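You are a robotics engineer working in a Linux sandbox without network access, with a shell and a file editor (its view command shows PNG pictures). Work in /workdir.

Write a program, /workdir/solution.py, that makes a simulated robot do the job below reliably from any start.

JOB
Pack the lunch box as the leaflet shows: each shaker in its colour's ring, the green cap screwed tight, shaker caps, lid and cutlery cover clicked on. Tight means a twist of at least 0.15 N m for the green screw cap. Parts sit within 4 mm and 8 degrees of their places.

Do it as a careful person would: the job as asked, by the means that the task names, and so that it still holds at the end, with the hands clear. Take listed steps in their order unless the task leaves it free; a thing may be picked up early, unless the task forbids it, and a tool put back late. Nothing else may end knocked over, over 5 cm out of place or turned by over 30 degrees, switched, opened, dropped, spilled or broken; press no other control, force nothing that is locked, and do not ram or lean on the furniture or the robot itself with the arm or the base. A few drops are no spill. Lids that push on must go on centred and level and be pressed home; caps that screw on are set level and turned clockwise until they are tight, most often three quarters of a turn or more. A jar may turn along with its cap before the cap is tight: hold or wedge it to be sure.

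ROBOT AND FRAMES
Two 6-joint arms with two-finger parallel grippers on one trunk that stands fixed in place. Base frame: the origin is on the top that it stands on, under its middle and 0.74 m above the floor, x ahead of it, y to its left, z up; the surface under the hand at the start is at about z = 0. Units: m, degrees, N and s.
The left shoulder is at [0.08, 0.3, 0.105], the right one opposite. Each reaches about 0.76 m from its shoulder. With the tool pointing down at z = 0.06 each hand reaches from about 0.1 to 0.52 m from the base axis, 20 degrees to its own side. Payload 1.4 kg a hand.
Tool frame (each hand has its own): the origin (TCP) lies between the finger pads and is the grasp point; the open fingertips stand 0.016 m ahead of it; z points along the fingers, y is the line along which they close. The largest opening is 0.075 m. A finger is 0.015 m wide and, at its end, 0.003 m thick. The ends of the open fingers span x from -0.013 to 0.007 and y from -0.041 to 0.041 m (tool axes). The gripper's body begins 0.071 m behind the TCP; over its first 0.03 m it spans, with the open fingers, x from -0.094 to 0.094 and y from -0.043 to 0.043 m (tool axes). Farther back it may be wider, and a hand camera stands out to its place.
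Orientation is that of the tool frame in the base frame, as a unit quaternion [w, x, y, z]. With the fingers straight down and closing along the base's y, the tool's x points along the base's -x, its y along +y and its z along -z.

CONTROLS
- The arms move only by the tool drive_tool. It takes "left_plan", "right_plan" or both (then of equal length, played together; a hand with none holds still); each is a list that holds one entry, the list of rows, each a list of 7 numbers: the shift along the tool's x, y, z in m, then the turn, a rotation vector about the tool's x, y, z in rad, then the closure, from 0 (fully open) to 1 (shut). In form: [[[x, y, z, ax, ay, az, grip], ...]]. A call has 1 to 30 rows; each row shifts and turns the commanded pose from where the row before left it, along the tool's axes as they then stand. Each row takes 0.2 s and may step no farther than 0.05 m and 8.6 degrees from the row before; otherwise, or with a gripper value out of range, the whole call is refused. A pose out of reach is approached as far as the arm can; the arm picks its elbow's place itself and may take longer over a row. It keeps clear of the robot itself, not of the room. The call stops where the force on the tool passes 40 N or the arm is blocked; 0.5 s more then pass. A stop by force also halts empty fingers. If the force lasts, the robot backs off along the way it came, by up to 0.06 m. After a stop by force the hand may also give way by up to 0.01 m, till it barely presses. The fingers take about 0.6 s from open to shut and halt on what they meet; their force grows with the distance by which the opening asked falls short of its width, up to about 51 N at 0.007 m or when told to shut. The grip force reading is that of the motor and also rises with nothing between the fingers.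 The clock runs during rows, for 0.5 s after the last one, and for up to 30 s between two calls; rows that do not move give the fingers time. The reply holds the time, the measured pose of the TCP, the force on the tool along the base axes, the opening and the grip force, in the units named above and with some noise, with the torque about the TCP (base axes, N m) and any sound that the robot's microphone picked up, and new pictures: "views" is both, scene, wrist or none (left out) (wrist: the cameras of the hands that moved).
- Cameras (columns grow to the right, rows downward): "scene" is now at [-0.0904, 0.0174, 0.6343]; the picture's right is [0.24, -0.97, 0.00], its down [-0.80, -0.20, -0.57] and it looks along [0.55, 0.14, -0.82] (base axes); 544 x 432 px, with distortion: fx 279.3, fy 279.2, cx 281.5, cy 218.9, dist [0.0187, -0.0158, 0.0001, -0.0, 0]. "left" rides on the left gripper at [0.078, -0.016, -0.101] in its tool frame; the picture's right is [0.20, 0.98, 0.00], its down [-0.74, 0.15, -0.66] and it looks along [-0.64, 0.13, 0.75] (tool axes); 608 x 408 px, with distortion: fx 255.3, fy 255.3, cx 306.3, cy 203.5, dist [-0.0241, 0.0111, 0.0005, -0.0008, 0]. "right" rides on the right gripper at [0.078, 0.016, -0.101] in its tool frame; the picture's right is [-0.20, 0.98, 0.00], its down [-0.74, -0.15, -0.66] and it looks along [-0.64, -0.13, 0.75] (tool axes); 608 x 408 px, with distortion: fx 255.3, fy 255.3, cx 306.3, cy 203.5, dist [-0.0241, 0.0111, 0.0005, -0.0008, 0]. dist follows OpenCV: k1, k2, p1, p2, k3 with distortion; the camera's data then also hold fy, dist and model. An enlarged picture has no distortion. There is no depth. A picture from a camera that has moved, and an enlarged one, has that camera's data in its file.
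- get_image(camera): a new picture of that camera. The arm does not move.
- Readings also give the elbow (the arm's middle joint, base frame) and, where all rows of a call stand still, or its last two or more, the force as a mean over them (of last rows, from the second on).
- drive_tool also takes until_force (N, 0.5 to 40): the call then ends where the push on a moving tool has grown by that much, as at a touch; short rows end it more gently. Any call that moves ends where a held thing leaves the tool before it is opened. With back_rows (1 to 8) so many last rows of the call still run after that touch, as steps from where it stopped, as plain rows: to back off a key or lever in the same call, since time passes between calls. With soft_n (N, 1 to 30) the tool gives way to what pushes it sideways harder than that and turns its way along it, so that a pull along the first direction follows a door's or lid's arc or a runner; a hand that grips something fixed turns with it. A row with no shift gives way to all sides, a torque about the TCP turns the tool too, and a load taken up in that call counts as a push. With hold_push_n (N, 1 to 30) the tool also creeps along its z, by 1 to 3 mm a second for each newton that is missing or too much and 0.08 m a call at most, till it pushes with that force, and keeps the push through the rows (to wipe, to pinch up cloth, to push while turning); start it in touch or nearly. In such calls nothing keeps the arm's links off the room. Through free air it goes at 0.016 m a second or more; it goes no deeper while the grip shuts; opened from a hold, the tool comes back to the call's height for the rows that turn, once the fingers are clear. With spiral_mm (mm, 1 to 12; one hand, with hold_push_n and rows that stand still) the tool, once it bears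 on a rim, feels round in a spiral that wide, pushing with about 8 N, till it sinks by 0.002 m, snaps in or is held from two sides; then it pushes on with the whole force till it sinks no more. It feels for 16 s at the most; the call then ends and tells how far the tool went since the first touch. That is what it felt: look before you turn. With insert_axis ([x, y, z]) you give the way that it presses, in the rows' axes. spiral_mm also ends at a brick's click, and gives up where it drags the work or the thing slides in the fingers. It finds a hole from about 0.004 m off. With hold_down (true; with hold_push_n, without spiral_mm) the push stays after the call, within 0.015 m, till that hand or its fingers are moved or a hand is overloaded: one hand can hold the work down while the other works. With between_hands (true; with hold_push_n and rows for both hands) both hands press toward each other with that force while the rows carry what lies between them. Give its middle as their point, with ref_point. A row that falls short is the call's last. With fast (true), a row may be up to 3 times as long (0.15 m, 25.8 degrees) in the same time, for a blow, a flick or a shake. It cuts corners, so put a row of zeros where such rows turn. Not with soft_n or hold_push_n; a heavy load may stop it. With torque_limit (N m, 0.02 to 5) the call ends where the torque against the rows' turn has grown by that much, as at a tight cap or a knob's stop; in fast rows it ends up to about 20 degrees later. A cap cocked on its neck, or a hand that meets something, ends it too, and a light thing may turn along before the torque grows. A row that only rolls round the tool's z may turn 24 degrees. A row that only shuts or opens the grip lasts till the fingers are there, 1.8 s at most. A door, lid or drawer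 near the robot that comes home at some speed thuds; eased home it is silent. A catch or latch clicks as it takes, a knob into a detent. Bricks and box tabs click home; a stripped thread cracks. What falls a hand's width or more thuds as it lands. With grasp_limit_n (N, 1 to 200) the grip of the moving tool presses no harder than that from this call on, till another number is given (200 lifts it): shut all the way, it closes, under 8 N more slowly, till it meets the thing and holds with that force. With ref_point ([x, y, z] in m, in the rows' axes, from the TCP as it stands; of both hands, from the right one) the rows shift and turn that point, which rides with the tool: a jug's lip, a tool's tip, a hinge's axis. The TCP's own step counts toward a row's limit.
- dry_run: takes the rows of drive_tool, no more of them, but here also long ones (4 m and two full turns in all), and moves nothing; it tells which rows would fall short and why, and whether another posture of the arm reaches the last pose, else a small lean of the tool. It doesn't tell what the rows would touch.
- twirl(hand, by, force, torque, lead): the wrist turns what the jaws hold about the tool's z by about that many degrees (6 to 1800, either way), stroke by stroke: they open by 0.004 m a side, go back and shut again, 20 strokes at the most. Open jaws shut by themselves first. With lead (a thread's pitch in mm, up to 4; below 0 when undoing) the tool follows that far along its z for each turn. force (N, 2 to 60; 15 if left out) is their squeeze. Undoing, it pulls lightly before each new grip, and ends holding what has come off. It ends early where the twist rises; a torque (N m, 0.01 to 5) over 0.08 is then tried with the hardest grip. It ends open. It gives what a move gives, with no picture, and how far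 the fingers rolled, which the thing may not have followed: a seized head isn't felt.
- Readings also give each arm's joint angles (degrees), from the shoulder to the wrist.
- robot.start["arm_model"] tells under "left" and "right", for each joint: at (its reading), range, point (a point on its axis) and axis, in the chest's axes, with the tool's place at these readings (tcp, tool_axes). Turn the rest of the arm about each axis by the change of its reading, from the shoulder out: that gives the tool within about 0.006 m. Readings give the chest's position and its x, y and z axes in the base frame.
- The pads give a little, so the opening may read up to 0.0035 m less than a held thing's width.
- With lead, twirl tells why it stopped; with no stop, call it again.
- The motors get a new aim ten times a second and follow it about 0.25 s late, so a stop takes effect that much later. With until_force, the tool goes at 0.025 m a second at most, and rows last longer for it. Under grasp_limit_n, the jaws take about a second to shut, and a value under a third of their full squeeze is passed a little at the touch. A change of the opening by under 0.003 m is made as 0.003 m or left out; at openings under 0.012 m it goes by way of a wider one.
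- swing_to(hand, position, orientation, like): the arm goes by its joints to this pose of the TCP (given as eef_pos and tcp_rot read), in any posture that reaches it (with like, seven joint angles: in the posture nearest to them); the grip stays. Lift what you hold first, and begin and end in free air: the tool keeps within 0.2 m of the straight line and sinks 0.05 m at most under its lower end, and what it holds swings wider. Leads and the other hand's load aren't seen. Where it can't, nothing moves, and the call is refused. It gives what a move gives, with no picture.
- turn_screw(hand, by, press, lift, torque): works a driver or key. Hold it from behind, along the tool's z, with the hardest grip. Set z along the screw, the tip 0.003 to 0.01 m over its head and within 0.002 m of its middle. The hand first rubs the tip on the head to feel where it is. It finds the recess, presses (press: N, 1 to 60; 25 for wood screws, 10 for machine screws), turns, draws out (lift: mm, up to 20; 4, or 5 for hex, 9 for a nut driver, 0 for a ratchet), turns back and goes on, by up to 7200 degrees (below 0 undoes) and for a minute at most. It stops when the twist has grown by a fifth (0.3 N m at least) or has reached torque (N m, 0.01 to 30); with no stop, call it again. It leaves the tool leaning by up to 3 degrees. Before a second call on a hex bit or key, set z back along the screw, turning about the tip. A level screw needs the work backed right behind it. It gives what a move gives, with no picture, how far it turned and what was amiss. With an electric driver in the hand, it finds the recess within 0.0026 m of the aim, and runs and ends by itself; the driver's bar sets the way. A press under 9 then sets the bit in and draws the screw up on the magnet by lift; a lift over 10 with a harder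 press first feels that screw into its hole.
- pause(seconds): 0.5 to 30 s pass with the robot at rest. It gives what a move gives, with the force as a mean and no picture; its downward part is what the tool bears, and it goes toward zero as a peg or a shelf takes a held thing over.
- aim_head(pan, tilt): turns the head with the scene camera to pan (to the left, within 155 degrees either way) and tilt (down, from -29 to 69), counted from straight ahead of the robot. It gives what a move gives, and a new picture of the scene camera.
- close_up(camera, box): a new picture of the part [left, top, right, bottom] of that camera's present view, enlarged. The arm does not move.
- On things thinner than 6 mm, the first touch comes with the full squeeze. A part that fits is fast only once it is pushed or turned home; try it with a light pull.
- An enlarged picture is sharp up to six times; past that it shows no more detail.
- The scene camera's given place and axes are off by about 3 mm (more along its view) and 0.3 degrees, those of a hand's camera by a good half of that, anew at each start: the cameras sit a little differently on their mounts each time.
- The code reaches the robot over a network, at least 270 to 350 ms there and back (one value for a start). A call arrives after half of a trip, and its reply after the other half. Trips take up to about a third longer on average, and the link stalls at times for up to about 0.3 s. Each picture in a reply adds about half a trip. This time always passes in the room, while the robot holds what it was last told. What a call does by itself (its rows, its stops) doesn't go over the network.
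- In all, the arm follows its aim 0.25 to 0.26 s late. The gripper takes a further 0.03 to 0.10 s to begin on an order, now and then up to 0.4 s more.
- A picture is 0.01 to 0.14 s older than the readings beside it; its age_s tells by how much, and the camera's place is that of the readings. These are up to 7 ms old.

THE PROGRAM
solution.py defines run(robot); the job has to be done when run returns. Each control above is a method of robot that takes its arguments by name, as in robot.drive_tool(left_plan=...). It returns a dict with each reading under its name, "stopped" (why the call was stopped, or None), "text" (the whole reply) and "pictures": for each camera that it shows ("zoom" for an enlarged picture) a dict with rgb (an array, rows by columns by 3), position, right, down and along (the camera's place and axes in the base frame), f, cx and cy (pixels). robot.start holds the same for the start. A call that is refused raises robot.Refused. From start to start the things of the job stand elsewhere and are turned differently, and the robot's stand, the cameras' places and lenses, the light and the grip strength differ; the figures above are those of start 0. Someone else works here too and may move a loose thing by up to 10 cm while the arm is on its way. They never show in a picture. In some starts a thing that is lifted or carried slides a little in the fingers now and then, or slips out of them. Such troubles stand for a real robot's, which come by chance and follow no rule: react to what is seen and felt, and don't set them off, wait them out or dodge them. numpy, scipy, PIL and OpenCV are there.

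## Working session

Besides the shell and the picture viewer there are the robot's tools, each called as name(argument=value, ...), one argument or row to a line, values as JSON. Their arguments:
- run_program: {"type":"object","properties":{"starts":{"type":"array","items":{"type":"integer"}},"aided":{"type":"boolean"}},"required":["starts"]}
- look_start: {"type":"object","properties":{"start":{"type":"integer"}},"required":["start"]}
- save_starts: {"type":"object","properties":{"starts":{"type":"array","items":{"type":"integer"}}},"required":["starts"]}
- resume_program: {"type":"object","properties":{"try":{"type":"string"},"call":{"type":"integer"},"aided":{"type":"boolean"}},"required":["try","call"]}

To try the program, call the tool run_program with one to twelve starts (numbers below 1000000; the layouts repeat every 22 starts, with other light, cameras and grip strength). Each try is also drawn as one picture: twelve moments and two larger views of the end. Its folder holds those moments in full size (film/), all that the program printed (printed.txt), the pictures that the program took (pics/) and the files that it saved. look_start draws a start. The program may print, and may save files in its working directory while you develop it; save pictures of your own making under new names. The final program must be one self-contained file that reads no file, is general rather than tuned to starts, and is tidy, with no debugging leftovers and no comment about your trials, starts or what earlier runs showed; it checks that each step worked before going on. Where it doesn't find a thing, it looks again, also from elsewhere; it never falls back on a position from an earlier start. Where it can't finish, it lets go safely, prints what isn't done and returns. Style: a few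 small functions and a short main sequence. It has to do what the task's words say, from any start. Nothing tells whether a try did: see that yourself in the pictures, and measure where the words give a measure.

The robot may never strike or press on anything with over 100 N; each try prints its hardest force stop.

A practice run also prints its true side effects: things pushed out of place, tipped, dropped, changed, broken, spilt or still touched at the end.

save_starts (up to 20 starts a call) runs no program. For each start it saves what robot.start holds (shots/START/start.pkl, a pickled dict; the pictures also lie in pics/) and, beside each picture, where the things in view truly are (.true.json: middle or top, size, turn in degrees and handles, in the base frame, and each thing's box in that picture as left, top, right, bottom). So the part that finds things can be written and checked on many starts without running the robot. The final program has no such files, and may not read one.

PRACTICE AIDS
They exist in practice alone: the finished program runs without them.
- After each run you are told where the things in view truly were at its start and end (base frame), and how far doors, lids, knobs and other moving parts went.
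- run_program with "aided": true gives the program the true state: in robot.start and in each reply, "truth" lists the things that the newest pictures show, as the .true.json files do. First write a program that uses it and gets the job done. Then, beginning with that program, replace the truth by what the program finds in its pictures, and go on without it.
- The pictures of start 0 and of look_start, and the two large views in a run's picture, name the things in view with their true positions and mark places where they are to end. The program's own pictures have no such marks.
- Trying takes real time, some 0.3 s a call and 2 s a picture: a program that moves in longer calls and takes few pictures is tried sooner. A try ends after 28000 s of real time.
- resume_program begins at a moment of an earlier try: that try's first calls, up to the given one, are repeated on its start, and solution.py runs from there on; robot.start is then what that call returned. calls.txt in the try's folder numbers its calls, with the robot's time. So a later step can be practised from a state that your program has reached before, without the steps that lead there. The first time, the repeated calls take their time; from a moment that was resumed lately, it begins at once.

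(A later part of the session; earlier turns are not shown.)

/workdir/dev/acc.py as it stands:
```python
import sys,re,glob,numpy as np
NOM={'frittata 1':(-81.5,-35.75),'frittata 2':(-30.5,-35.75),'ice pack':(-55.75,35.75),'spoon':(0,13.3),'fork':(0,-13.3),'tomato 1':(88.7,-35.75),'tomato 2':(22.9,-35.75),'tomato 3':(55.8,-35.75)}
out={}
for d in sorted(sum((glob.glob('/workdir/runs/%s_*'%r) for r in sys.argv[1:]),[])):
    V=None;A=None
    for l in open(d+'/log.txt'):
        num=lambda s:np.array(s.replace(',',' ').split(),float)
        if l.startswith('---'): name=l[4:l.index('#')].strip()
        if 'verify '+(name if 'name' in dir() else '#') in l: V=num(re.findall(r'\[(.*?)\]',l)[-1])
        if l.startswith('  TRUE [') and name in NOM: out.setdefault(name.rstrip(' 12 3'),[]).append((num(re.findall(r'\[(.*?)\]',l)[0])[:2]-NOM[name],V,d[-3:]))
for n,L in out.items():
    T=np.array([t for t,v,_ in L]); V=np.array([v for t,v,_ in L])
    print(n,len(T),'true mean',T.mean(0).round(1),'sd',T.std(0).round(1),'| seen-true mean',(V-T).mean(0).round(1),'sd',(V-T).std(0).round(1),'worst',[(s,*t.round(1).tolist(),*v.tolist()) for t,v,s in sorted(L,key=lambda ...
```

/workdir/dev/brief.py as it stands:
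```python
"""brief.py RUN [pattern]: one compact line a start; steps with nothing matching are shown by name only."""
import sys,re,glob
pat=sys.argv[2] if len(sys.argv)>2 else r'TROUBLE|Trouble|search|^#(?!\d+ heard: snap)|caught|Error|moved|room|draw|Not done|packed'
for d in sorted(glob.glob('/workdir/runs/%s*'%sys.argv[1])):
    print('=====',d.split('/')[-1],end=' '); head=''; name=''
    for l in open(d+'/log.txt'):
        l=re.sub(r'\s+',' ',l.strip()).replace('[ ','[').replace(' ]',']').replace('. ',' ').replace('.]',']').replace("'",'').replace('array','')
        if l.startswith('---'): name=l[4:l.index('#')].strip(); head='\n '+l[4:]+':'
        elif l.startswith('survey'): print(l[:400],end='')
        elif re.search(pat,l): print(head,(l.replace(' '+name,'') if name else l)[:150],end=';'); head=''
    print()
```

run_program(
  starts=[184,185,186,187,188,189,190,191,192,193,194,195],
  aided=true,
)

```text
start 184: the program ran to its end; ended at 1348 s after 629 calls; force stops 0; side effects: lb tomato0 broken; picture: runs/039_start184/film.png
truly, at the start (base frame, m): lunch box middle [0.312, 0.055, 0.021], turned -90.0 degrees; long divider middle [0.486, 0.061, 0.024], turned -88.0 degrees; short divider middle [0.442, 0.06, 0.024], turned -88.0 degrees; ice pack middle [0.592, -0.343, 0.018], turned -111.0 degrees; frittata square middle [0.387, -0.344, 0.015], turned 108.0 degrees; frittata square middle [0.273, -0.116, 0.015], turned 112.0 degrees; orange tomato middle [0.484, -0.314, 0.012], turned -17.0 degrees; orange tomato middle [0.326, -0.242, 0.012], turned 84.0 degrees; orange tomato middle [0.224, -0.197, 0.012], turned 118.0 degrees; dressing pot middle [0.175, 0.123, 0.022], turned -97.0 degrees; salt shaker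 middle [0.186, -0.111, 0.022], turned 106.0 degrees; pepper shaker middle [0.249, -0.264, 0.022], turned -56.0 degrees; travel fork middle [0.43, 0.309, 0.016], turned -99.0 degrees; travel spoon middle [0.482, 0.301, 0.016], turned -99.0 degrees; green screw cap middle [0.255, -0.335, 0.008], turned 165.0 degrees; white shaker cap middle [0.175, -0.171, 0.006], turned 20.0 degrees
truly, at the end (base frame, m): lunch box middle [0.312, 0.058, 0.021], turned -90.0 degrees; long divider middle [0.313, 0.057, 0.022], turned -90.0 degrees; short divider middle [0.313, 0.057, 0.022], turned 0.0 degrees; ice pack middle [0.346, 0.114, 0.022], turned 90.0 degrees; frittata square middle [0.276, 0.137, 0.019], turned 180.0 degrees; frittata square middle [0.276, 0.087, 0.019], turned -179.0 degrees; orange tomato middle [0.405, -0.328, 0.01], turned -23.0 degrees; orange tomato middle [0.277, -0.032, 0.016], turned 160.0 degrees; orange tomato middle [0.276, 0.034, 0.016], turned -138.0 degrees; dressing pot middle [0.175, 0.123, 0.022], turned -97.0 degrees; salt shaker middle [0.186, -0.111, 0.022], turned 106.0 degrees; pepper shaker middle [0.249, -0.264, 0.022], turned -56.0 degrees; travel fork middle [0.43, 0.309, 0.016], turned -99.0 degrees; travel spoon middle [0.482, 0.301, 0.016], turned -99.0 degrees; green screw cap middle [0.255, -0.335, 0.008], turned 165.0 degrees; white shaker cap middle [0.175, -0.171, 0.006], turned 20.0 degrees
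calls 629 t 1348.0 cpu 72 MB 319

start 185: the program ran to its end; ended at 1899 s after 881 calls; force stops 0; side effects: none; picture: runs/039_start185/film.png
truly, at the start (base frame, m): lunch box middle [0.302, 0.268, 0.021], turned -90.0 degrees; long divider middle [0.459, 0.253, 0.024], turned -94.0 degrees; short divider middle [0.415, 0.256, 0.024], turned -94.0 degrees; ice pack middle [0.126, -0.133, 0.018], turned 95.0 degrees; frittata square middle [0.306, -0.04, 0.015], turned 69.0 degrees; frittata square middle [0.389, -0.046, 0.021], turned -124.0 degrees; orange tomato middle [0.475, 0.117, 0.012], turned 4.0 degrees; orange tomato middle [0.244, 0.095, 0.012], turned 142.0 degrees; orange tomato middle [0.278, -0.147, 0.012], turned -122.0 degrees; dressing pot middle [0.149, 0.156, 0.022], turned -137.0 degrees; salt shaker middle [0.092, 0.092, 0.022], turned -87.0 degrees; pepper shaker middle [0.619, 0.02, 0.022], turned -162.0 degrees; travel fork middle [0.401, 0.498, 0.016], turned -68.0 degrees; travel spoon middle [0.45, 0.517, 0.016], turned -68.0 degrees; green screw cap middle [0.326, 0.059, 0.008], turned 21.0 degrees; white shaker cap middle [0.1, -0.023, 0.006], turned -53.0 degrees
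truly, at the end (base frame, m): lunch box middle [0.299, 0.271, 0.021], turned -90.0 degrees; travel fork middle [0.285, 0.271, 0.063], turned -91.0 degrees; travel spoon middle [0.311, 0.269, 0.063], turned -90.0 degrees; lunch box lid middle [0.299, 0.271, 0.054], turned 90.0 degrees; cutlery cover middle [0.299, 0.271, 0.077], turned 90.0 degrees; frittata wedge middle [0.272, -0.38, 0.025], turned 0.0 degrees; serving platter middle [0.365, -0.59, 0.008], turned -90.0 degrees; frittata wedge middle [0.272, -0.3, 0.025], turned 0.0 degrees; frittata wedge middle [0.404, -0.38, 0.025], turned 180.0 degrees; cutlery rest middle [0.424, 0.51, 0.006], turned -68.0 degrees
calls 881 t 1899.2 cpu 70 MB 326

start 186: the program ran to its end; ended at 2132 s after 998 calls; force stops 0; side effects: none; picture: runs/039_start186/film.png
truly, at the start (base frame, m): lunch box middle [0.292, 0.152, 0.021], turned -89.0 degrees; long divider middle [0.502, 0.14, 0.024], turned -84.0 degrees; short divider middle [0.458, 0.135, 0.024], turned -84.0 degrees; ice pack middle [0.277, -0.083, 0.018], turned -99.0 degrees; frittata square middle [0.562, -0.211, 0.015], turned -156.0 degrees; frittata square middle [0.41, 0.046, 0.015], turned -3.0 degrees; orange tomato middle [0.077, 0.041, 0.012], turned -155.0 degrees; orange tomato middle [0.507, -0.044, 0.018], turned -38.0 degrees; orange tomato middle [0.43, -0.238, 0.012], turned 21.0 degrees; dressing pot middle [0.117, -0.108, 0.022], turned 65.0 degrees; salt shaker middle [0.159, 0.146, 0.022], turned 16.0 degrees; pepper shaker middle [0.282, -0.004, 0.022], turned 26.0 degrees; travel fork middle [0.454, 0.36, 0.016], turned -85.0 degrees; travel spoon middle [0.506, 0.365, 0.016], turned -85.0 degrees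; green screw cap middle [0.17, -0.206, 0.008], turned -71.0 degrees; white shaker cap middle [0.231, -0.234, 0.006], turned -77.0 degrees
truly, at the end (base frame, m): lunch box middle [0.288, 0.153, 0.021], turned -89.0 degrees; travel fork middle [0.274, 0.155, 0.063], turned -89.0 degrees; travel spoon middle [0.3, 0.153, 0.063], turned -89.0 degrees; lunch box lid middle [0.288, 0.153, 0.054], turned 91.0 degrees; cutlery cover middle [0.288, 0.153, 0.077], turned -89.0 degrees; frittata wedge middle [0.272, -0.48, 0.025], turned 0.0 degrees; frittata wedge middle [0.272, -0.4, 0.025], turned 0.0 degrees; frittata wedge middle [0.404, -0.48, 0.025], turned 180.0 degrees; frittata wedge middle [0.272, -0.32, 0.025], turned 0.0 degrees; frittata board middle [0.338, -0.4, 0.006], turned -90.0 degrees; serving platter middle [0.365, -0.69, 0.008], turned -90.0 degrees; frittata wedge middle [0.404, -0.4, 0.025], turned 180.0 degrees; pepper tin middle [0.16, 0.845, 0.009], turned 4.0 degrees
calls 998 t 2132.2 cpu 69 MB 333

start 187: the program ran to its end; ended at 1643 s after 764 calls; force stops 0; side effects: none; picture: runs/039_start187/film.png
truly, at the start (base frame, m): lunch box middle [0.305, 0.039, 0.021], turned -93.0 degrees; long divider middle [0.492, 0.08, 0.024], turned -85.0 degrees; short divider middle [0.448, 0.076, 0.024], turned -85.0 degrees; ice pack middle [0.13, -0.087, 0.018], turned 91.0 degrees; frittata square middle [0.233, -0.154, 0.015], turned 39.0 degrees; frittata square middle [0.371, -0.177, 0.021], turned 88.0 degrees; orange tomato middle [0.616, -0.272, 0.012], turned 40.0 degrees; orange tomato middle [0.286, -0.221, 0.012], turned 77.0 degrees; orange tomato middle [0.418, -0.24, 0.018], turned 146.0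 degrees; dressing pot middle [0.152, 0.072, 0.022], turned 98.0 degrees; salt shaker middle [0.315, -0.134, 0.022], turned 76.0 degrees; pepper shaker middle [0.55, -0.279, 0.022], turned -56.0 degrees; travel fork middle [0.429, 0.279, 0.016], turned -92.0 degrees; travel spoon middle [0.482, 0.278, 0.016], turned -92.0 degrees; green screw cap middle [0.202, -0.31, 0.008], turned 2.0 degrees; white shaker cap middle [0.269, -0.321, 0.006], turned 24.0 degrees
truly, at the end (base frame, m): lunch box middle [0.305, 0.041, 0.021], turned -91.0 degrees; travel fork middle [0.291, 0.042, 0.063], turned -91.0 degrees; travel spoon middle [0.318, 0.04, 0.063], turned -92.0 degrees; lunch box lid middle [0.305, 0.041, 0.054], turned 89.0 degrees; cutlery cover middle [0.305, 0.041, 0.077], turned -91.0 degrees; frittata wedge middle [0.272, -0.58, 0.025], turned 0.0 degrees; frittata wedge middle [0.272, -0.5, 0.025], turned 0.0 degrees; frittata wedge middle [0.272, -0.42, 0.025], turned 0.0 degrees; pepper tin middle [0.16, 0.745, 0.009], turned 4.0 degrees; frittata board middle [0.338, -0.5, 0.006], turned -90.0 degrees; frittata wedge middle [0.404, -0.58, 0.025], turned 180.0 degrees; frittata wedge middle [0.404, -0.5, 0.025], turned 180.0 degrees; frittata wedge middle [0.404, -0.42, 0.025], turned 180.0 degrees; green gift box right inner wall middle [0.198, 0.856, 0.002], turned to 0.0 degrees (shut 90.0, open 0.0)
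truly, parts that move: green gift box right inner wall turns from 90 (shut) to 0 (open) degrees: 0 at the start, 0 to 0 on the way, 0 at the end
calls 764 t 1642.8 cpu 64 MB 271

start 188: the program ran to its end; ended at 1760 s after 817 calls; force stops 0; side effects: none; picture: runs/039_start188/film.png
truly, at the start (base frame, m): lunch box middle [0.242, 0.378, 0.021], turned -9.0 degrees; long divider middle [0.485, 0.383, 0.024], turned -99.0 degrees; short divider middle [0.442, 0.39, 0.024], turned -99.0 degrees; ice pack middle [0.217, -0.005, 0.018], turned -33.0 degrees; frittata square middle [0.221, 0.226, 0.015], turned -58.0 degrees; frittata square middle [0.356, 0.072, 0.019], turned -67.0 degrees; orange tomato middle [0.364, -0.004, 0.012], turned -135.0 degrees; orange tomato middle [0.612, 0.098, 0.012], turned 14.0 degrees; orange tomato middle [0.493, 0.15, 0.018], turned 133.0 degrees; dressing pot middle [0.364, 0.237, 0.022], turned 143.0 degrees; salt shaker middle [0.158, 0.138, 0.022], turned 127.0 degrees; pepper shaker middle [0.278, 0.117, 0.022], turned -14.0 degrees; travel fork middle [0.438, 0.587, 0.016], turned -73.0 degrees; travel spoon middle [0.489, 0.602, 0.016], turned -73.0 degrees; green screw cap middle [0.521, -0.003, 0.008], turned -158.0 degrees; white shaker cap middle [0.432, 0.273, 0.006], turned -43.0 degrees
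truly, at the end (base frame, m): lunch box middle [0.264, 0.393, 0.021], turned -49.0 degrees; travel fork middle [0.254, 0.384, 0.063], turned -49.0 degrees; travel spoon middle [0.274, 0.401, 0.063], turned -49.0 degrees; lunch box lid middle [0.264, 0.393, 0.054], turned -49.0 degrees; cutlery cover middle [0.264, 0.393, 0.077], turned 131.0 degrees; tomato dish middle [0.24, -0.765, 0.005], turned -90.0 degrees
calls 817 t 1759.7 cpu 61 MB 297

start 189: the program ran to its end; ended at 1960 s after 891 calls; force stops 0; side effects: none; picture: runs/039_start189/film.png
truly, at the start (base frame, m): lunch box middle [0.195, 0.459, 0.021], turned -94.0 degrees; long divider middle [0.489, 0.422, 0.024], turned -83.0 degrees; short divider middle [0.445, 0.416, 0.024], turned -83.0 degrees; ice pack middle [0.589, 0.123, 0.018], turned 92.0 degrees; frittata square middle [0.37, 0.3, 0.021], turned -44.0 degrees; frittata square middle [0.403, 0.111, 0.015], turned -163.0 degrees; orange tomato middle [0.319, 0.191, 0.012], turned 17.0 degrees; orange tomato middle [0.39, 0.204, 0.018], turned -67.0 degrees; orange tomato middle [0.229, 0.082, 0.012], turned 163.0 degrees; dressing pot middle [0.256, 0.214, 0.022], turned -126.0 degrees; salt shaker middle [0.18, 0.051, 0.022], turned 51.0 degrees; pepper shaker middle [0.252, 0.286, 0.022], turned 22.0 degrees; travel fork middle [0.365, 0.674, 0.016], turned -118.0 degrees; travel spoon middle [0.412, 0.65, 0.016], turned -118.0 degrees; green screw cap middle [0.072, 0.13, 0.008], turned -111.0 degrees; white shaker cap middle [0.313, 0.457, 0.006], turned -139.0 degrees
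truly, at the end (base frame, m): lunch box middle [0.169, 0.509, 0.021], turned -46.0 degrees; travel fork middle [0.16, 0.5, 0.063], turned -47.0 degrees; travel spoon middle [0.177, 0.52, 0.063], turned -47.0 degrees; lunch box lid middle [0.169, 0.509, 0.054], turned 133.0 degrees; cutlery cover middle [0.169, 0.509, 0.077], turned 133.0 degrees; cutlery rest middle [0.39, 0.664, 0.006], turned -118.0 degrees; serving platter middle [0.365, -0.39, 0.008], turned -90.0 degrees
calls 891 t 1959.9 cpu 74 MB 298

start 190: the program ran to its end; ended at 1877 s after 916 calls; force stops 0; side effects: none; picture: runs/039_start190/film.png
truly, at the start (base frame, m): lunch box middle [0.251, 0.389, 0.021], turned -170.0 degrees; long divider middle [0.476, 0.361, 0.024], turned -92.0 degrees; short divider middle [0.432, 0.363, 0.024], turned -92.0 degrees; ice pack middle [0.244, 0.103, 0.018], turned -14.0 degrees; frittata square middle [0.161, 0.193, 0.015], turned -117.0 degrees; frittata square middle [0.422, 0.028, 0.019], turned 175.0 degrees; orange tomato middle [0.584, 0.02, 0.012], turned 90.0 degrees; orange tomato middle [0.291, -0.035, 0.012], turned 178.0 degrees; orange tomato middle [0.442, 0.134, 0.012], turned 8.0 degrees; dressing pot middle [0.075, 0.143, 0.022], turned -81.0 degrees; salt shaker middle [0.251, 0.027, 0.022], turned 155.0 degrees; pepper shaker middle [0.501, -0.02, 0.022], turned 151.0 degrees; travel fork middle [0.395, 0.579, 0.016], turned -98.0 degrees; travel spoon middle [0.448, 0.572, 0.016], turned -98.0 degrees; green screw cap middle [0.343, 0.241, 0.008], turned 146.0 degrees; white shaker cap middle [0.255, 0.206, 0.006], turned -10.0 degrees
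truly, at the end (base frame, m): lunch box middle [0.261, 0.415, 0.021], turned 140.0 degrees; travel fork middle [0.269, 0.423, 0.063], turned 140.0 degrees; travel spoon middle [0.253, 0.404, 0.063], turned 139.0 degrees; lunch box lid middle [0.261, 0.415, 0.054], turned 140.0 degrees; cutlery cover middle [0.261, 0.415, 0.077], turned 140.0 degrees; tomato dish middle [0.24, -0.765, 0.005], turned -90.0 degrees; cutlery rest middle [0.422, 0.578, 0.006], turned -98.0 degrees
calls 916 t 1876.7 cpu 66 MB 325

start 191: the program ran to its end; ended at 1746 s after 836 calls; force stops 0; side effects: none; picture: runs/039_start191/film.png
truly, at the start (base frame, m): lunch box middle [0.298, 0.319, 0.021], turned -82.0 degrees; long divider middle [0.491, 0.242, 0.024], turned -93.0 degrees; short divider middle [0.447, 0.245, 0.024], turned -93.0 degrees; ice pack middle [0.32, 0.004, 0.018], turned -75.0 degrees; frittata square middle [0.603, -0.12, 0.015], turned 100.0 degrees; frittata square middle [0.567, -0.044, 0.015], turned 22.0 degrees; orange tomato middle [0.353, -0.137, 0.012], turned 180.0 degrees; orange tomato middle [0.376, -0.091, 0.012], turned -96.0 degrees; orange tomato middle [0.312, -0.087, 0.012], turned 95.0 degrees; dressing pot middle [0.222, -0.022, 0.022], turned 72.0 degrees; salt shaker middle [0.213, 0.159, 0.022], turned 77.0 degrees; pepper shaker middle [0.297, 0.143, 0.022], turned -42.0 degrees; travel fork middle [0.368, 0.538, 0.016], turned -95.0 degrees; travel spoon middle [0.421, 0.534, 0.016], turned -95.0 degrees; green screw cap middle [0.139, 0.146, 0.008], turned 147.0 degrees; white shaker cap middle [0.188, -0.11, 0.006], turned 150.0 degrees
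truly, at the end (base frame, m): lunch box middle [0.295, 0.323, 0.021], turned -82.0 degrees; travel fork middle [0.282, 0.321, 0.063], turned -82.0 degrees; travel spoon middle [0.309, 0.324, 0.063], turned -82.0 degrees; lunch box lid middle [0.295, 0.323, 0.054], turned -82.0 degrees; cutlery cover middle [0.295, 0.323, 0.077], turned -82.0 degrees; cutlery rest middle [0.395, 0.539, 0.006], turned -95.0 degrees; frittata wedge middle [0.272, -0.3, 0.025], turned 0.0 degrees
calls 836 t 1745.8 cpu 63 MB 297

start 192: the program ran to its end; ended at 1838 s after 893 calls; force stops 0; side effects: none; picture: runs/039_start192/film.png
truly, at the start (base frame, m): lunch box middle [0.201, 0.517, 0.021], turned -90.0 degrees; long divider middle [0.369, 0.505, 0.024], turned -90.0 degrees; short divider middle [0.325, 0.505, 0.024], turned -90.0 degrees; ice pack middle [0.205, 0.255, 0.018], turned 4.0 degrees; frittata square middle [0.423, 0.111, 0.015], turned 38.0 degrees; frittata square middle [0.204, 0.17, 0.015], turned 155.0 degrees; orange tomato middle [0.309, 0.356, 0.012], turned 144.0 degrees; orange tomato middle [0.472, 0.286, 0.012], turned 107.0 degrees; orange tomato middle [0.288, 0.209, 0.018], turned 68.0 degrees; salt shaker middle [-0.044, 0.152, 0.022], turned -130.0 degrees; pepper shaker middle [0.013, 0.45, 0.022], turned 163.0 degrees; travel fork middle [0.268, 0.735, 0.016], turned -105.0 degrees; travel spoon middle [0.319, 0.722, 0.016], turned -105.0 degrees; green screw cap middle [-0.039, 0.259, 0.008], turned -74.0 degrees; white shaker cap middle [-0.045, 0.422, 0.006], turned 89.0 degrees; black shaker cap middle [0.115, 0.161, 0.006], turned -20.0 degrees
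truly, at the end (base frame, m): lunch box middle [0.2, 0.514, 0.021], turned -90.0 degrees; travel fork middle [0.187, 0.512, 0.063], turned -90.0 degrees; travel spoon middle [0.215, 0.515, 0.063], turned -91.0 degrees; lunch box lid middle [0.2, 0.514, 0.054], turned 90.0 degrees; cutlery cover middle [0.2, 0.514, 0.077], turned 90.0 degrees; divider holder middle [0.348, 0.505, 0.009], turned -90.0 degrees; cutlery rest middle [0.294, 0.731, 0.006], turned -105.0 degrees; serving platter middle [0.265, -0.34, 0.008], turned -90.0 degrees
calls 893 t 1838.3 cpu 66 MB 331

start 193: the program ran to its end; ended at 1861 s after 862 calls; force stops 0; side effects: none; picture: runs/039_start193/film.png
truly, at the start (base frame, m): lunch box middle [0.301, 0.306, 0.021], turned -88.0 degrees; long divider middle [0.479, 0.322, 0.024], turned -102.0 degrees; short divider middle [0.436, 0.331, 0.024], turned -102.0 degrees; ice pack middle [0.136, 0.162, 0.018], turned 180.0 degrees; frittata square middle [0.431, 0.159, 0.019], turned 36.0 degrees; frittata square middle [0.567, 0.01, 0.015], turned 27.0 degrees; orange tomato middle [0.454, 0.053, 0.012], turned -82.0 degrees; orange tomato middle [0.414, -0.036, 0.012], turned 23.0 degrees; orange tomato middle [0.298, -0.058, 0.012], turned -88.0 degrees; dressing pot middle [0.281, 0.114, 0.022], turned -131.0 degrees; salt shaker middle [0.133, -0.076, 0.022], turned -55.0 degrees; pepper shaker middle [0.27, 0.009, 0.022], turned -27.0 degrees; travel fork middle [0.427, 0.54, 0.016], turned -92.0 degrees; travel spoon middle [0.479, 0.538, 0.016], turned -92.0 degrees; white shaker cap middle [0.63, 0.024, 0.006], turned -155.0 degrees; black shaker cap middle [0.202, 0.014, 0.006], turned 26.0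 degrees
truly, at the end (base frame, m): lunch box middle [0.301, 0.309, 0.021], turned -88.0 degrees; travel fork middle [0.289, 0.308, 0.063], turned -88.0 degrees; travel spoon middle [0.315, 0.309, 0.063], turned -88.0 degrees; lunch box lid middle [0.301, 0.309, 0.054], turned -88.0 degrees; cutlery cover middle [0.301, 0.309, 0.077], turned -88.0 degrees; serving platter middle [0.365, -0.54, 0.008], turned -90.0 degrees; frittata wedge middle [0.272, -0.33, 0.025], turned 0.0 degrees; tomato dish middle [0.24, -0.815, 0.005], turned -90.0 degrees
truly, parts that move: green gift box right inner wall turns from 90 (shut) to 0 (open) degrees: 0 at the start, 0 to 0 on the way, 0 at the end
calls 862 t 1861.3 cpu 69 MB 321

start 194: the program ran to its end; ended at 1922 s after 883 calls; force stops 0; side effects: none; picture: runs/039_start194/film.png
truly, at the start (base frame, m): lunch box middle [0.295, 0.193, 0.021], turned -92.0 degrees; long divider middle [0.489, 0.166, 0.024], turned -82.0 degrees; short divider middle [0.446, 0.16, 0.024], turned -82.0 degrees; ice pack middle [0.069, 0.138, 0.018], turned 163.0 degrees; frittata square middle [0.462, -0.159, 0.021], turned -57.0 degrees; frittata square middle [0.396, 0.026, 0.015], turned -103.0 degrees; orange tomato middle [0.074, -0.066, 0.012], turned 169.0 degrees; orange tomato middle [0.339, -0.24, 0.012], turned -149.0 degrees; orange tomato middle [0.392, -0.168, 0.018], turned -160.0 degrees; dressing pot middle [0.294, -0.132, 0.022], turned -131.0 degrees; salt shaker middle [0.178, -0.065, 0.022], turned -109.0 degrees; pepper shaker middle [0.098, -0.129, 0.022], turned -171.0 degrees; travel fork middle [0.415, 0.422, 0.016], turned -95.0 degrees; travel spoon middle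 [0.468, 0.418, 0.016], turned -95.0 degrees; green screw cap middle [0.182, -0.207, 0.008], turned -3.0 degrees; white shaker cap middle [0.464, -0.25, 0.006], turned -19.0 degrees
truly, at the end (base frame, m): lunch box middle [0.293, 0.193, 0.021], turned -92.0 degrees; travel fork middle [0.278, 0.195, 0.063], turned -92.0 degrees; travel spoon middle [0.306, 0.193, 0.063], turned -92.0 degrees; lunch box lid middle [0.293, 0.193, 0.054], turned -92.0 degrees; cutlery cover middle [0.293, 0.193, 0.077], turned -92.0 degrees; frittata wedge middle [0.272, -0.48, 0.025], turned 0.0 degrees; frittata wedge middle [0.272, -0.4, 0.025], turned 0.0 degrees; frittata wedge middle [0.404, -0.48, 0.025], turned 180.0 degrees; frittata wedge middle [0.272, -0.32, 0.025], turned 0.0 degrees; frittata board middle [0.338, -0.4, 0.006], turned -90.0 degrees; pepper tin middle [0.16, 0.845, 0.009], turned 4.0 degrees; serving platter middle [0.365, -0.69, 0.008], turned -90.0 degrees; frittata wedge middle [0.404, -0.4, 0.025], turned 180.0 degrees
calls 883 t 1921.8 cpu 71 MB 272

start 195: the program ran to its end; ended at 1915 s after 857 calls; force stops 0; side effects: none; picture: runs/039_start195/film.png
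truly, at the start (base frame, m): lunch box middle [0.31, 0.164, 0.021], turned -84.0 degrees; long divider middle [0.487, 0.118, 0.024], turned -94.0 degrees; short divider middle [0.443, 0.121, 0.024], turned -94.0 degrees; ice pack middle [0.251, -0.02, 0.018], turned -86.0 degrees; frittata square middle [0.444, -0.24, 0.015], turned -13.0 degrees; frittata square middle [0.418, -0.133, 0.021], turned -24.0 degrees; orange tomato middle [0.212, -0.101, 0.012], turned -89.0 degrees; orange tomato middle [0.616, -0.157, 0.012], turned 74.0 degrees; orange tomato middle [0.157, -0.056, 0.012], turned 95.0 degrees; dressing pot middle [0.165, 0.094, 0.022], turned -169.0 degrees; salt shaker middle [0.33, 0.009, 0.022], turned -83.0 degrees; pepper shaker middle [0.188, -0.269, 0.022], turned 17.0 degrees; travel fork middle [0.402, 0.424, 0.016], turned -98.0 degrees; travel spoon middle [0.455, 0.417, 0.016], turned -98.0 degrees; green screw cap middle [0.132, 0.028, 0.008], turned 17.0 degrees; white shaker cap middle [0.277, -0.109, 0.006], turned 126.0 degrees
truly, at the end (base frame, m): lunch box middle [0.309, 0.164, 0.021], turned -84.0 degrees; travel fork middle [0.294, 0.161, 0.063], turned -84.0 degrees; travel spoon middle [0.322, 0.163, 0.063], turned -84.0 degrees; lunch box lid middle [0.309, 0.164, 0.054], turned -84.0 degrees; cutlery cover middle [0.309, 0.164, 0.077], turned 96.0 degrees; frittata wedge middle [0.272, -0.48, 0.025], turned 0.0 degrees; frittata wedge middle [0.272, -0.4, 0.025], turned 0.0 degrees; frittata wedge middle [0.404, -0.48, 0.025], turned 180.0 degrees; frittata board middle [0.338, -0.4, 0.006], turned -90.0 degrees; frittata wedge middle [0.272, -0.32, 0.025], turned 0.0 degrees; serving platter middle [0.365,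 -0.69, 0.008], turned -90.0 degrees; pepper tin middle [0.16, 0.845, 0.009], turned 4.0 degrees; frittata wedge middle [0.404, -0.4, 0.025], turned 180.0 degrees
calls 857 t 1914.6 cpu 69 MB 298
```

```bash
cd /workdir; python3 dev/brief.py 039 | cut -c1-600; python3 dev/acc.py 039
```

```text
===== 039_start184 survey (([1.75, 3.3]), {})
 frittata 2 # 188: #213 STOP stopped in row 5 (right hand): the held thing left the tool; the commanded pose is now the measured one;
 ice pack # 221: Trouble: the right hand cannot get there with the;
 tomato 3 # 375: Trouble: the fingers missed the;
 tomato 3 # 401: Trouble: the fingers missed the;
 tomato 3 # 426: moved 0.12 [-9.6 -0.4 16.1 -0 -0 0]; Trouble: the right hand cannot get there with the;
 tomato 3 # 431: Trouble: no hand can get at the;
 tomato 3 # 431: search 0.76 54 [-0.2 -0.7 -0 0 0 -0]; search 0.84 61 [-14.5 2.5 15.4 0 0 -0]; Trouble: the fingers missed the;
 tomato 3 # 503: Trouble: the fingers missed the;
 tomato 3 # 526: search 0.83 64 [-12 -1.7 13.4 0 -0 0]; Trouble: the fingers missed the;
 tomato 3 # 549: Trouble: the fingers missed the;
 tomato 3 # 572: Trouble: the is not where it was;
 tomato 3 # 580: Trouble: the right hand cannot get there with the; Not done:, pepper shaker, salt shaker, pot, black cap, white cap, green cap, lid, spoon, fork, cover;
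===== 039_start185 survey (([9.5 , -2.35]), {tomato 1: ([1., -3., 4., 0]), pepper shaker: ([7., -3., 0., 0])})
 pot # 446: Trouble: the is not where it was;
 cover # 832: The lunch box is packed.;
===== 039_start186 survey (([-1 , -0.9]), {})
 frittata 1 # 164: caught [0.5 0.1 0.5 -0 -0.6 -0];
 frittata 2 # 220: caught [-0.5 -0.8 0.3 -0.1 0.2 0.4];
 lid # 689: #719 STOP stopped in row 6 (left hand): the held thing left the tool; the commanded pose is now the measured one; Trouble: the left arm was stopped: stopped in row 6 (left hand): the held thing left the tool; the commanded pose is now the measured one;
 lid # 720: #797 STOP stopped in row 7 (left hand): the held thing left the tool; the commanded pose is now the measured one; Trouble: the left arm was stopped: stopped in row 7 (left hand): the held thing left the tool; the commanded pose is now the measured one;
 cover # 952: The lunch box is packed.;
===== 039_start187 survey (([0.9, 1.7]), {})
 cover # 720: The lunch box is packed.;
===== 039_start188 survey (([3.6, 0.6]), {frittata 1: ([-1., 0., 4., 1]), tomato 1: ([-3., -1., 6., 0])})
 long divider # 84: room [24 24 0 -0 0 -40] [74 0] left 0;
 ice pack # 235: caught [0.3 0.6 0.4 0.1 0.3 0.1];
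 pepper shaker # 384: #410 STOP stopped in row 3 (left hand): it sank and bears again, or is held from two sides; the commanded pose is now the measured one; #410 the left tool went since the first touch: [-0.0004, 0.0001, -0.0071];
 cover # 774: The lunch box is packed.;
===== 039_start189 survey (([4.2, -0.6]), {ice pack: ([-8., -4., 0., 1])})
 long divider # 129: room [-48 -36 -0 -0 -0 50] [68 0] left 0;
 ice pack # 273: Trouble: the left hand cannot get there with the;
 cover # 793: draw -1.833333333333333 [-47 55 56 23 92 -89] [474 812 55] [-94 -57]; moved 0.01 [111.8 12.8 0.6 -0.1 -0.3 -0.1]; draw -1.833333333333333 [-47 53 58 23 92 -89] [471 810 57] [-94 -57]; moved 0.02 [105.5 10.6 0.9 -0.2 -0.5 -0.4]; draw -1.833333333333333 [-47 52 61 21 92 -89] [467 806 57] [-94 -57]; moved 0.01 [105.6 12 0.8 -0.1 -0.5 -0.2]; draw -2.833333333333333 [-47 63 32 48 91 -88] [465 804 59] [-94 -57]; The lunch box is packed.;
===== 039_start190 survey (([-0.15, 1]), {frittata 1: ([1., 1., 1., -4])})
 long divider # 87: room [-24 -24 0 0 0 -50] [79 0] left 0;
 frittata 2 # 200: caught [-1.2 -1.6 0.3 -0 0.3 0.1];
 pot # 441: #456 STOP stopped in row 14 (left hand): the held thing left the tool; the commanded pose is now the measured one; Trouble: the left arm was stopped: stopped in row 14 (left hand): the held thing left the tool; the commanded pose is now the measured one;
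 pot # 457: moved white cap 0.03 [61.1 73.9 -0.1 -0 -0 0];
 cover # 869: The lunch box is packed.;
===== 039_start191 survey (([2.2 , 0.95]), {frittata 1: ([1., -0., -5., -0])})
 tomato 2 # 351: moved 0.0 [-41.6 51.4 1.1 -0 -0 0];
 cover # 766: The lunch box is packed.;
===== 039_start192 survey (([-0.2, 3.2]), {cover: ([-2., -5., -0., -1]), frittata 2: ([0., 0., -6., -1]), tomato 2: ([-0., -0., -5., 0]), green cap: ([-3., 4., 0., 0])})
 tomato 3 # 353: #366 STOP stopped in row 3 (left hand): the held thing left the tool; the commanded pose is now the measured one;
 pepper shaker # 387: #412 STOP stopped in row 3 (left hand): it sank and bears again, or is held from two sides; the commanded pose is now the measured one; #412 the left tool went since the first touch: [-0.0004, 0.0003, -0.0075];
 lid # 642: #671 STOP stopped in row 10 (left hand): the held thing left the tool; the commanded pose is now the measured one; Trouble: the left arm was stopped: stopped in row 10 (left hand): the held thing left the tool; the commanded pose is now the measured one;
 cover # 837: draw -2.833333333333333 [-60 59 45 29 86 86] [442 852 55] [-63 -90]; The lunch box is packed.;
===== 039_start193 survey (([2.9, 0.1]), {pot: ([65., -33., 0., 0]), frittata 1: ([-0., -1., -7., 1]), green cap: ([2., 5., -0., 0]), white cap: ([-11., -6., -0., 0])})
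 pepper shaker # 351: #378 STOP stopped in row 3 (left hand): it sank and bears again, or is held from two sides; the commanded pose is now the measured one; #378 the left tool went since the first touch: [-0.0014, 0.0011, -0.0082];
 salt shaker # 385: #411 STOP stopped in row 3 (left hand): it sank and bears again, or is held from two sides; the commanded pose is now the measured one; #411 the left tool went since the first touch: [-0.0002, -0.0007, -0.0078];
 pot # 418: search 0.01 319 [-64 35.3 -0.1 0 -0 -0];
 white cap # 485: Trouble: the right hand cannot get there with the;
 white cap # 492: Trouble: no hand can get at the;
 cover # 812: The lunch box is packed.;
===== 039_start194 survey (([-0.5, -2.1]), {})
 frittata 1 # 146: caught [0.1 -0.4 0.8 0.1 0.2 0.2];
 frittata 2 # 224: caught [2.2 1.5 -0.1 0.3 -0.2 -0];
 ice pack # 272: caught [0.6 -1.6 0.6 -0 0.1 0.1];
 cover # 824: draw -4.833333333333333 [-29 57 36 61 90 -2] [545 570 58] [-96 -53]; The lunch box is packed.;
===== 039_start195 survey (([0.5, -2.6]), {lid: ([4., 2., 0., -0]), tomato 3: ([-5., 0., -1., 0])})
 ice pack # 284: caught [-0.4 -0.9 3.5 0 0.3 -0.2];
 cover # 804: #852 STOP stopped in row 3 (left hand): it sank and bears again, or is held from two sides; the commanded pose is now the measured one; #852 the left tool went since the first touch: [-0.0007, 0.0079, -0.0049]; The lunch box is packed.;
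frittata 24 true mean [ 0.7 -0.3] sd [1.  1.4] | seen-true mean [0.2 0.1] sd [0.6 0.4] worst [('186', 2.8, -0.9, 2.4, -0.5), ('188', 1.3, -2.5, 1.0, -1.8), ('190', 1.2, 2.4, 2.0, 2.2), ('184', 2.5, -0.2, 2.3, -0.4)]
ice pack 12 true mean [-0.  -0.5] sd [1.  1.5] | seen-true mean [0.3 0.3] sd [0.8 0.5] worst [('190', 1.0, 3.1, 1.4, 2.4), ('188', -2.0, -1.5, 0.5, -0.6), ('195', -2.0, -1.5, -1.9, -0.6), ('186', 0.4, -1.8, -0.7, -1.3)]
tomato 35 true mean [ 0.1 -0.7] sd [0.7 0.6] | seen-true mean [-0.2  0.1] sd [0.7 0.5] worst [('190', -1.9, -0.1, 0.2, -0.3), ('186', 1.7, -0.9, -0.1, -1.2), ('187', 0.0, -1.8, -0.4, -0.5), ('186', 0.5, -1.6, 0.1, -1.4)]
spoon 11 true mean [0.2 0. ] sd [1.5 1. ] | seen-true mean [0.3 0.2] sd [0.8 0.4] worst [('189', -3.1, 0.8, -2.0, 1.0), ('195', 2.4, -0.5, 2.0, -0.5), ('187', 1.6, -1.2, 1.0, -0.8), ('192', -1.0, 1.7, -0.6, 1.5)]
fork 11 true mean [-0.2 -0. ] sd [1.  1.3] | seen-true mean [-0.1 -0. ] sd [0.7 0.4] worst [('189', -1.2, 2.0, -1.7, 1.5), ('190', -1.0, 2.0, -2.0, 1.7), ('186', -1.3, -1.7, -1.2, -0.8), ('192', 2.0, 0.3, 1.0, 0.7)]
```

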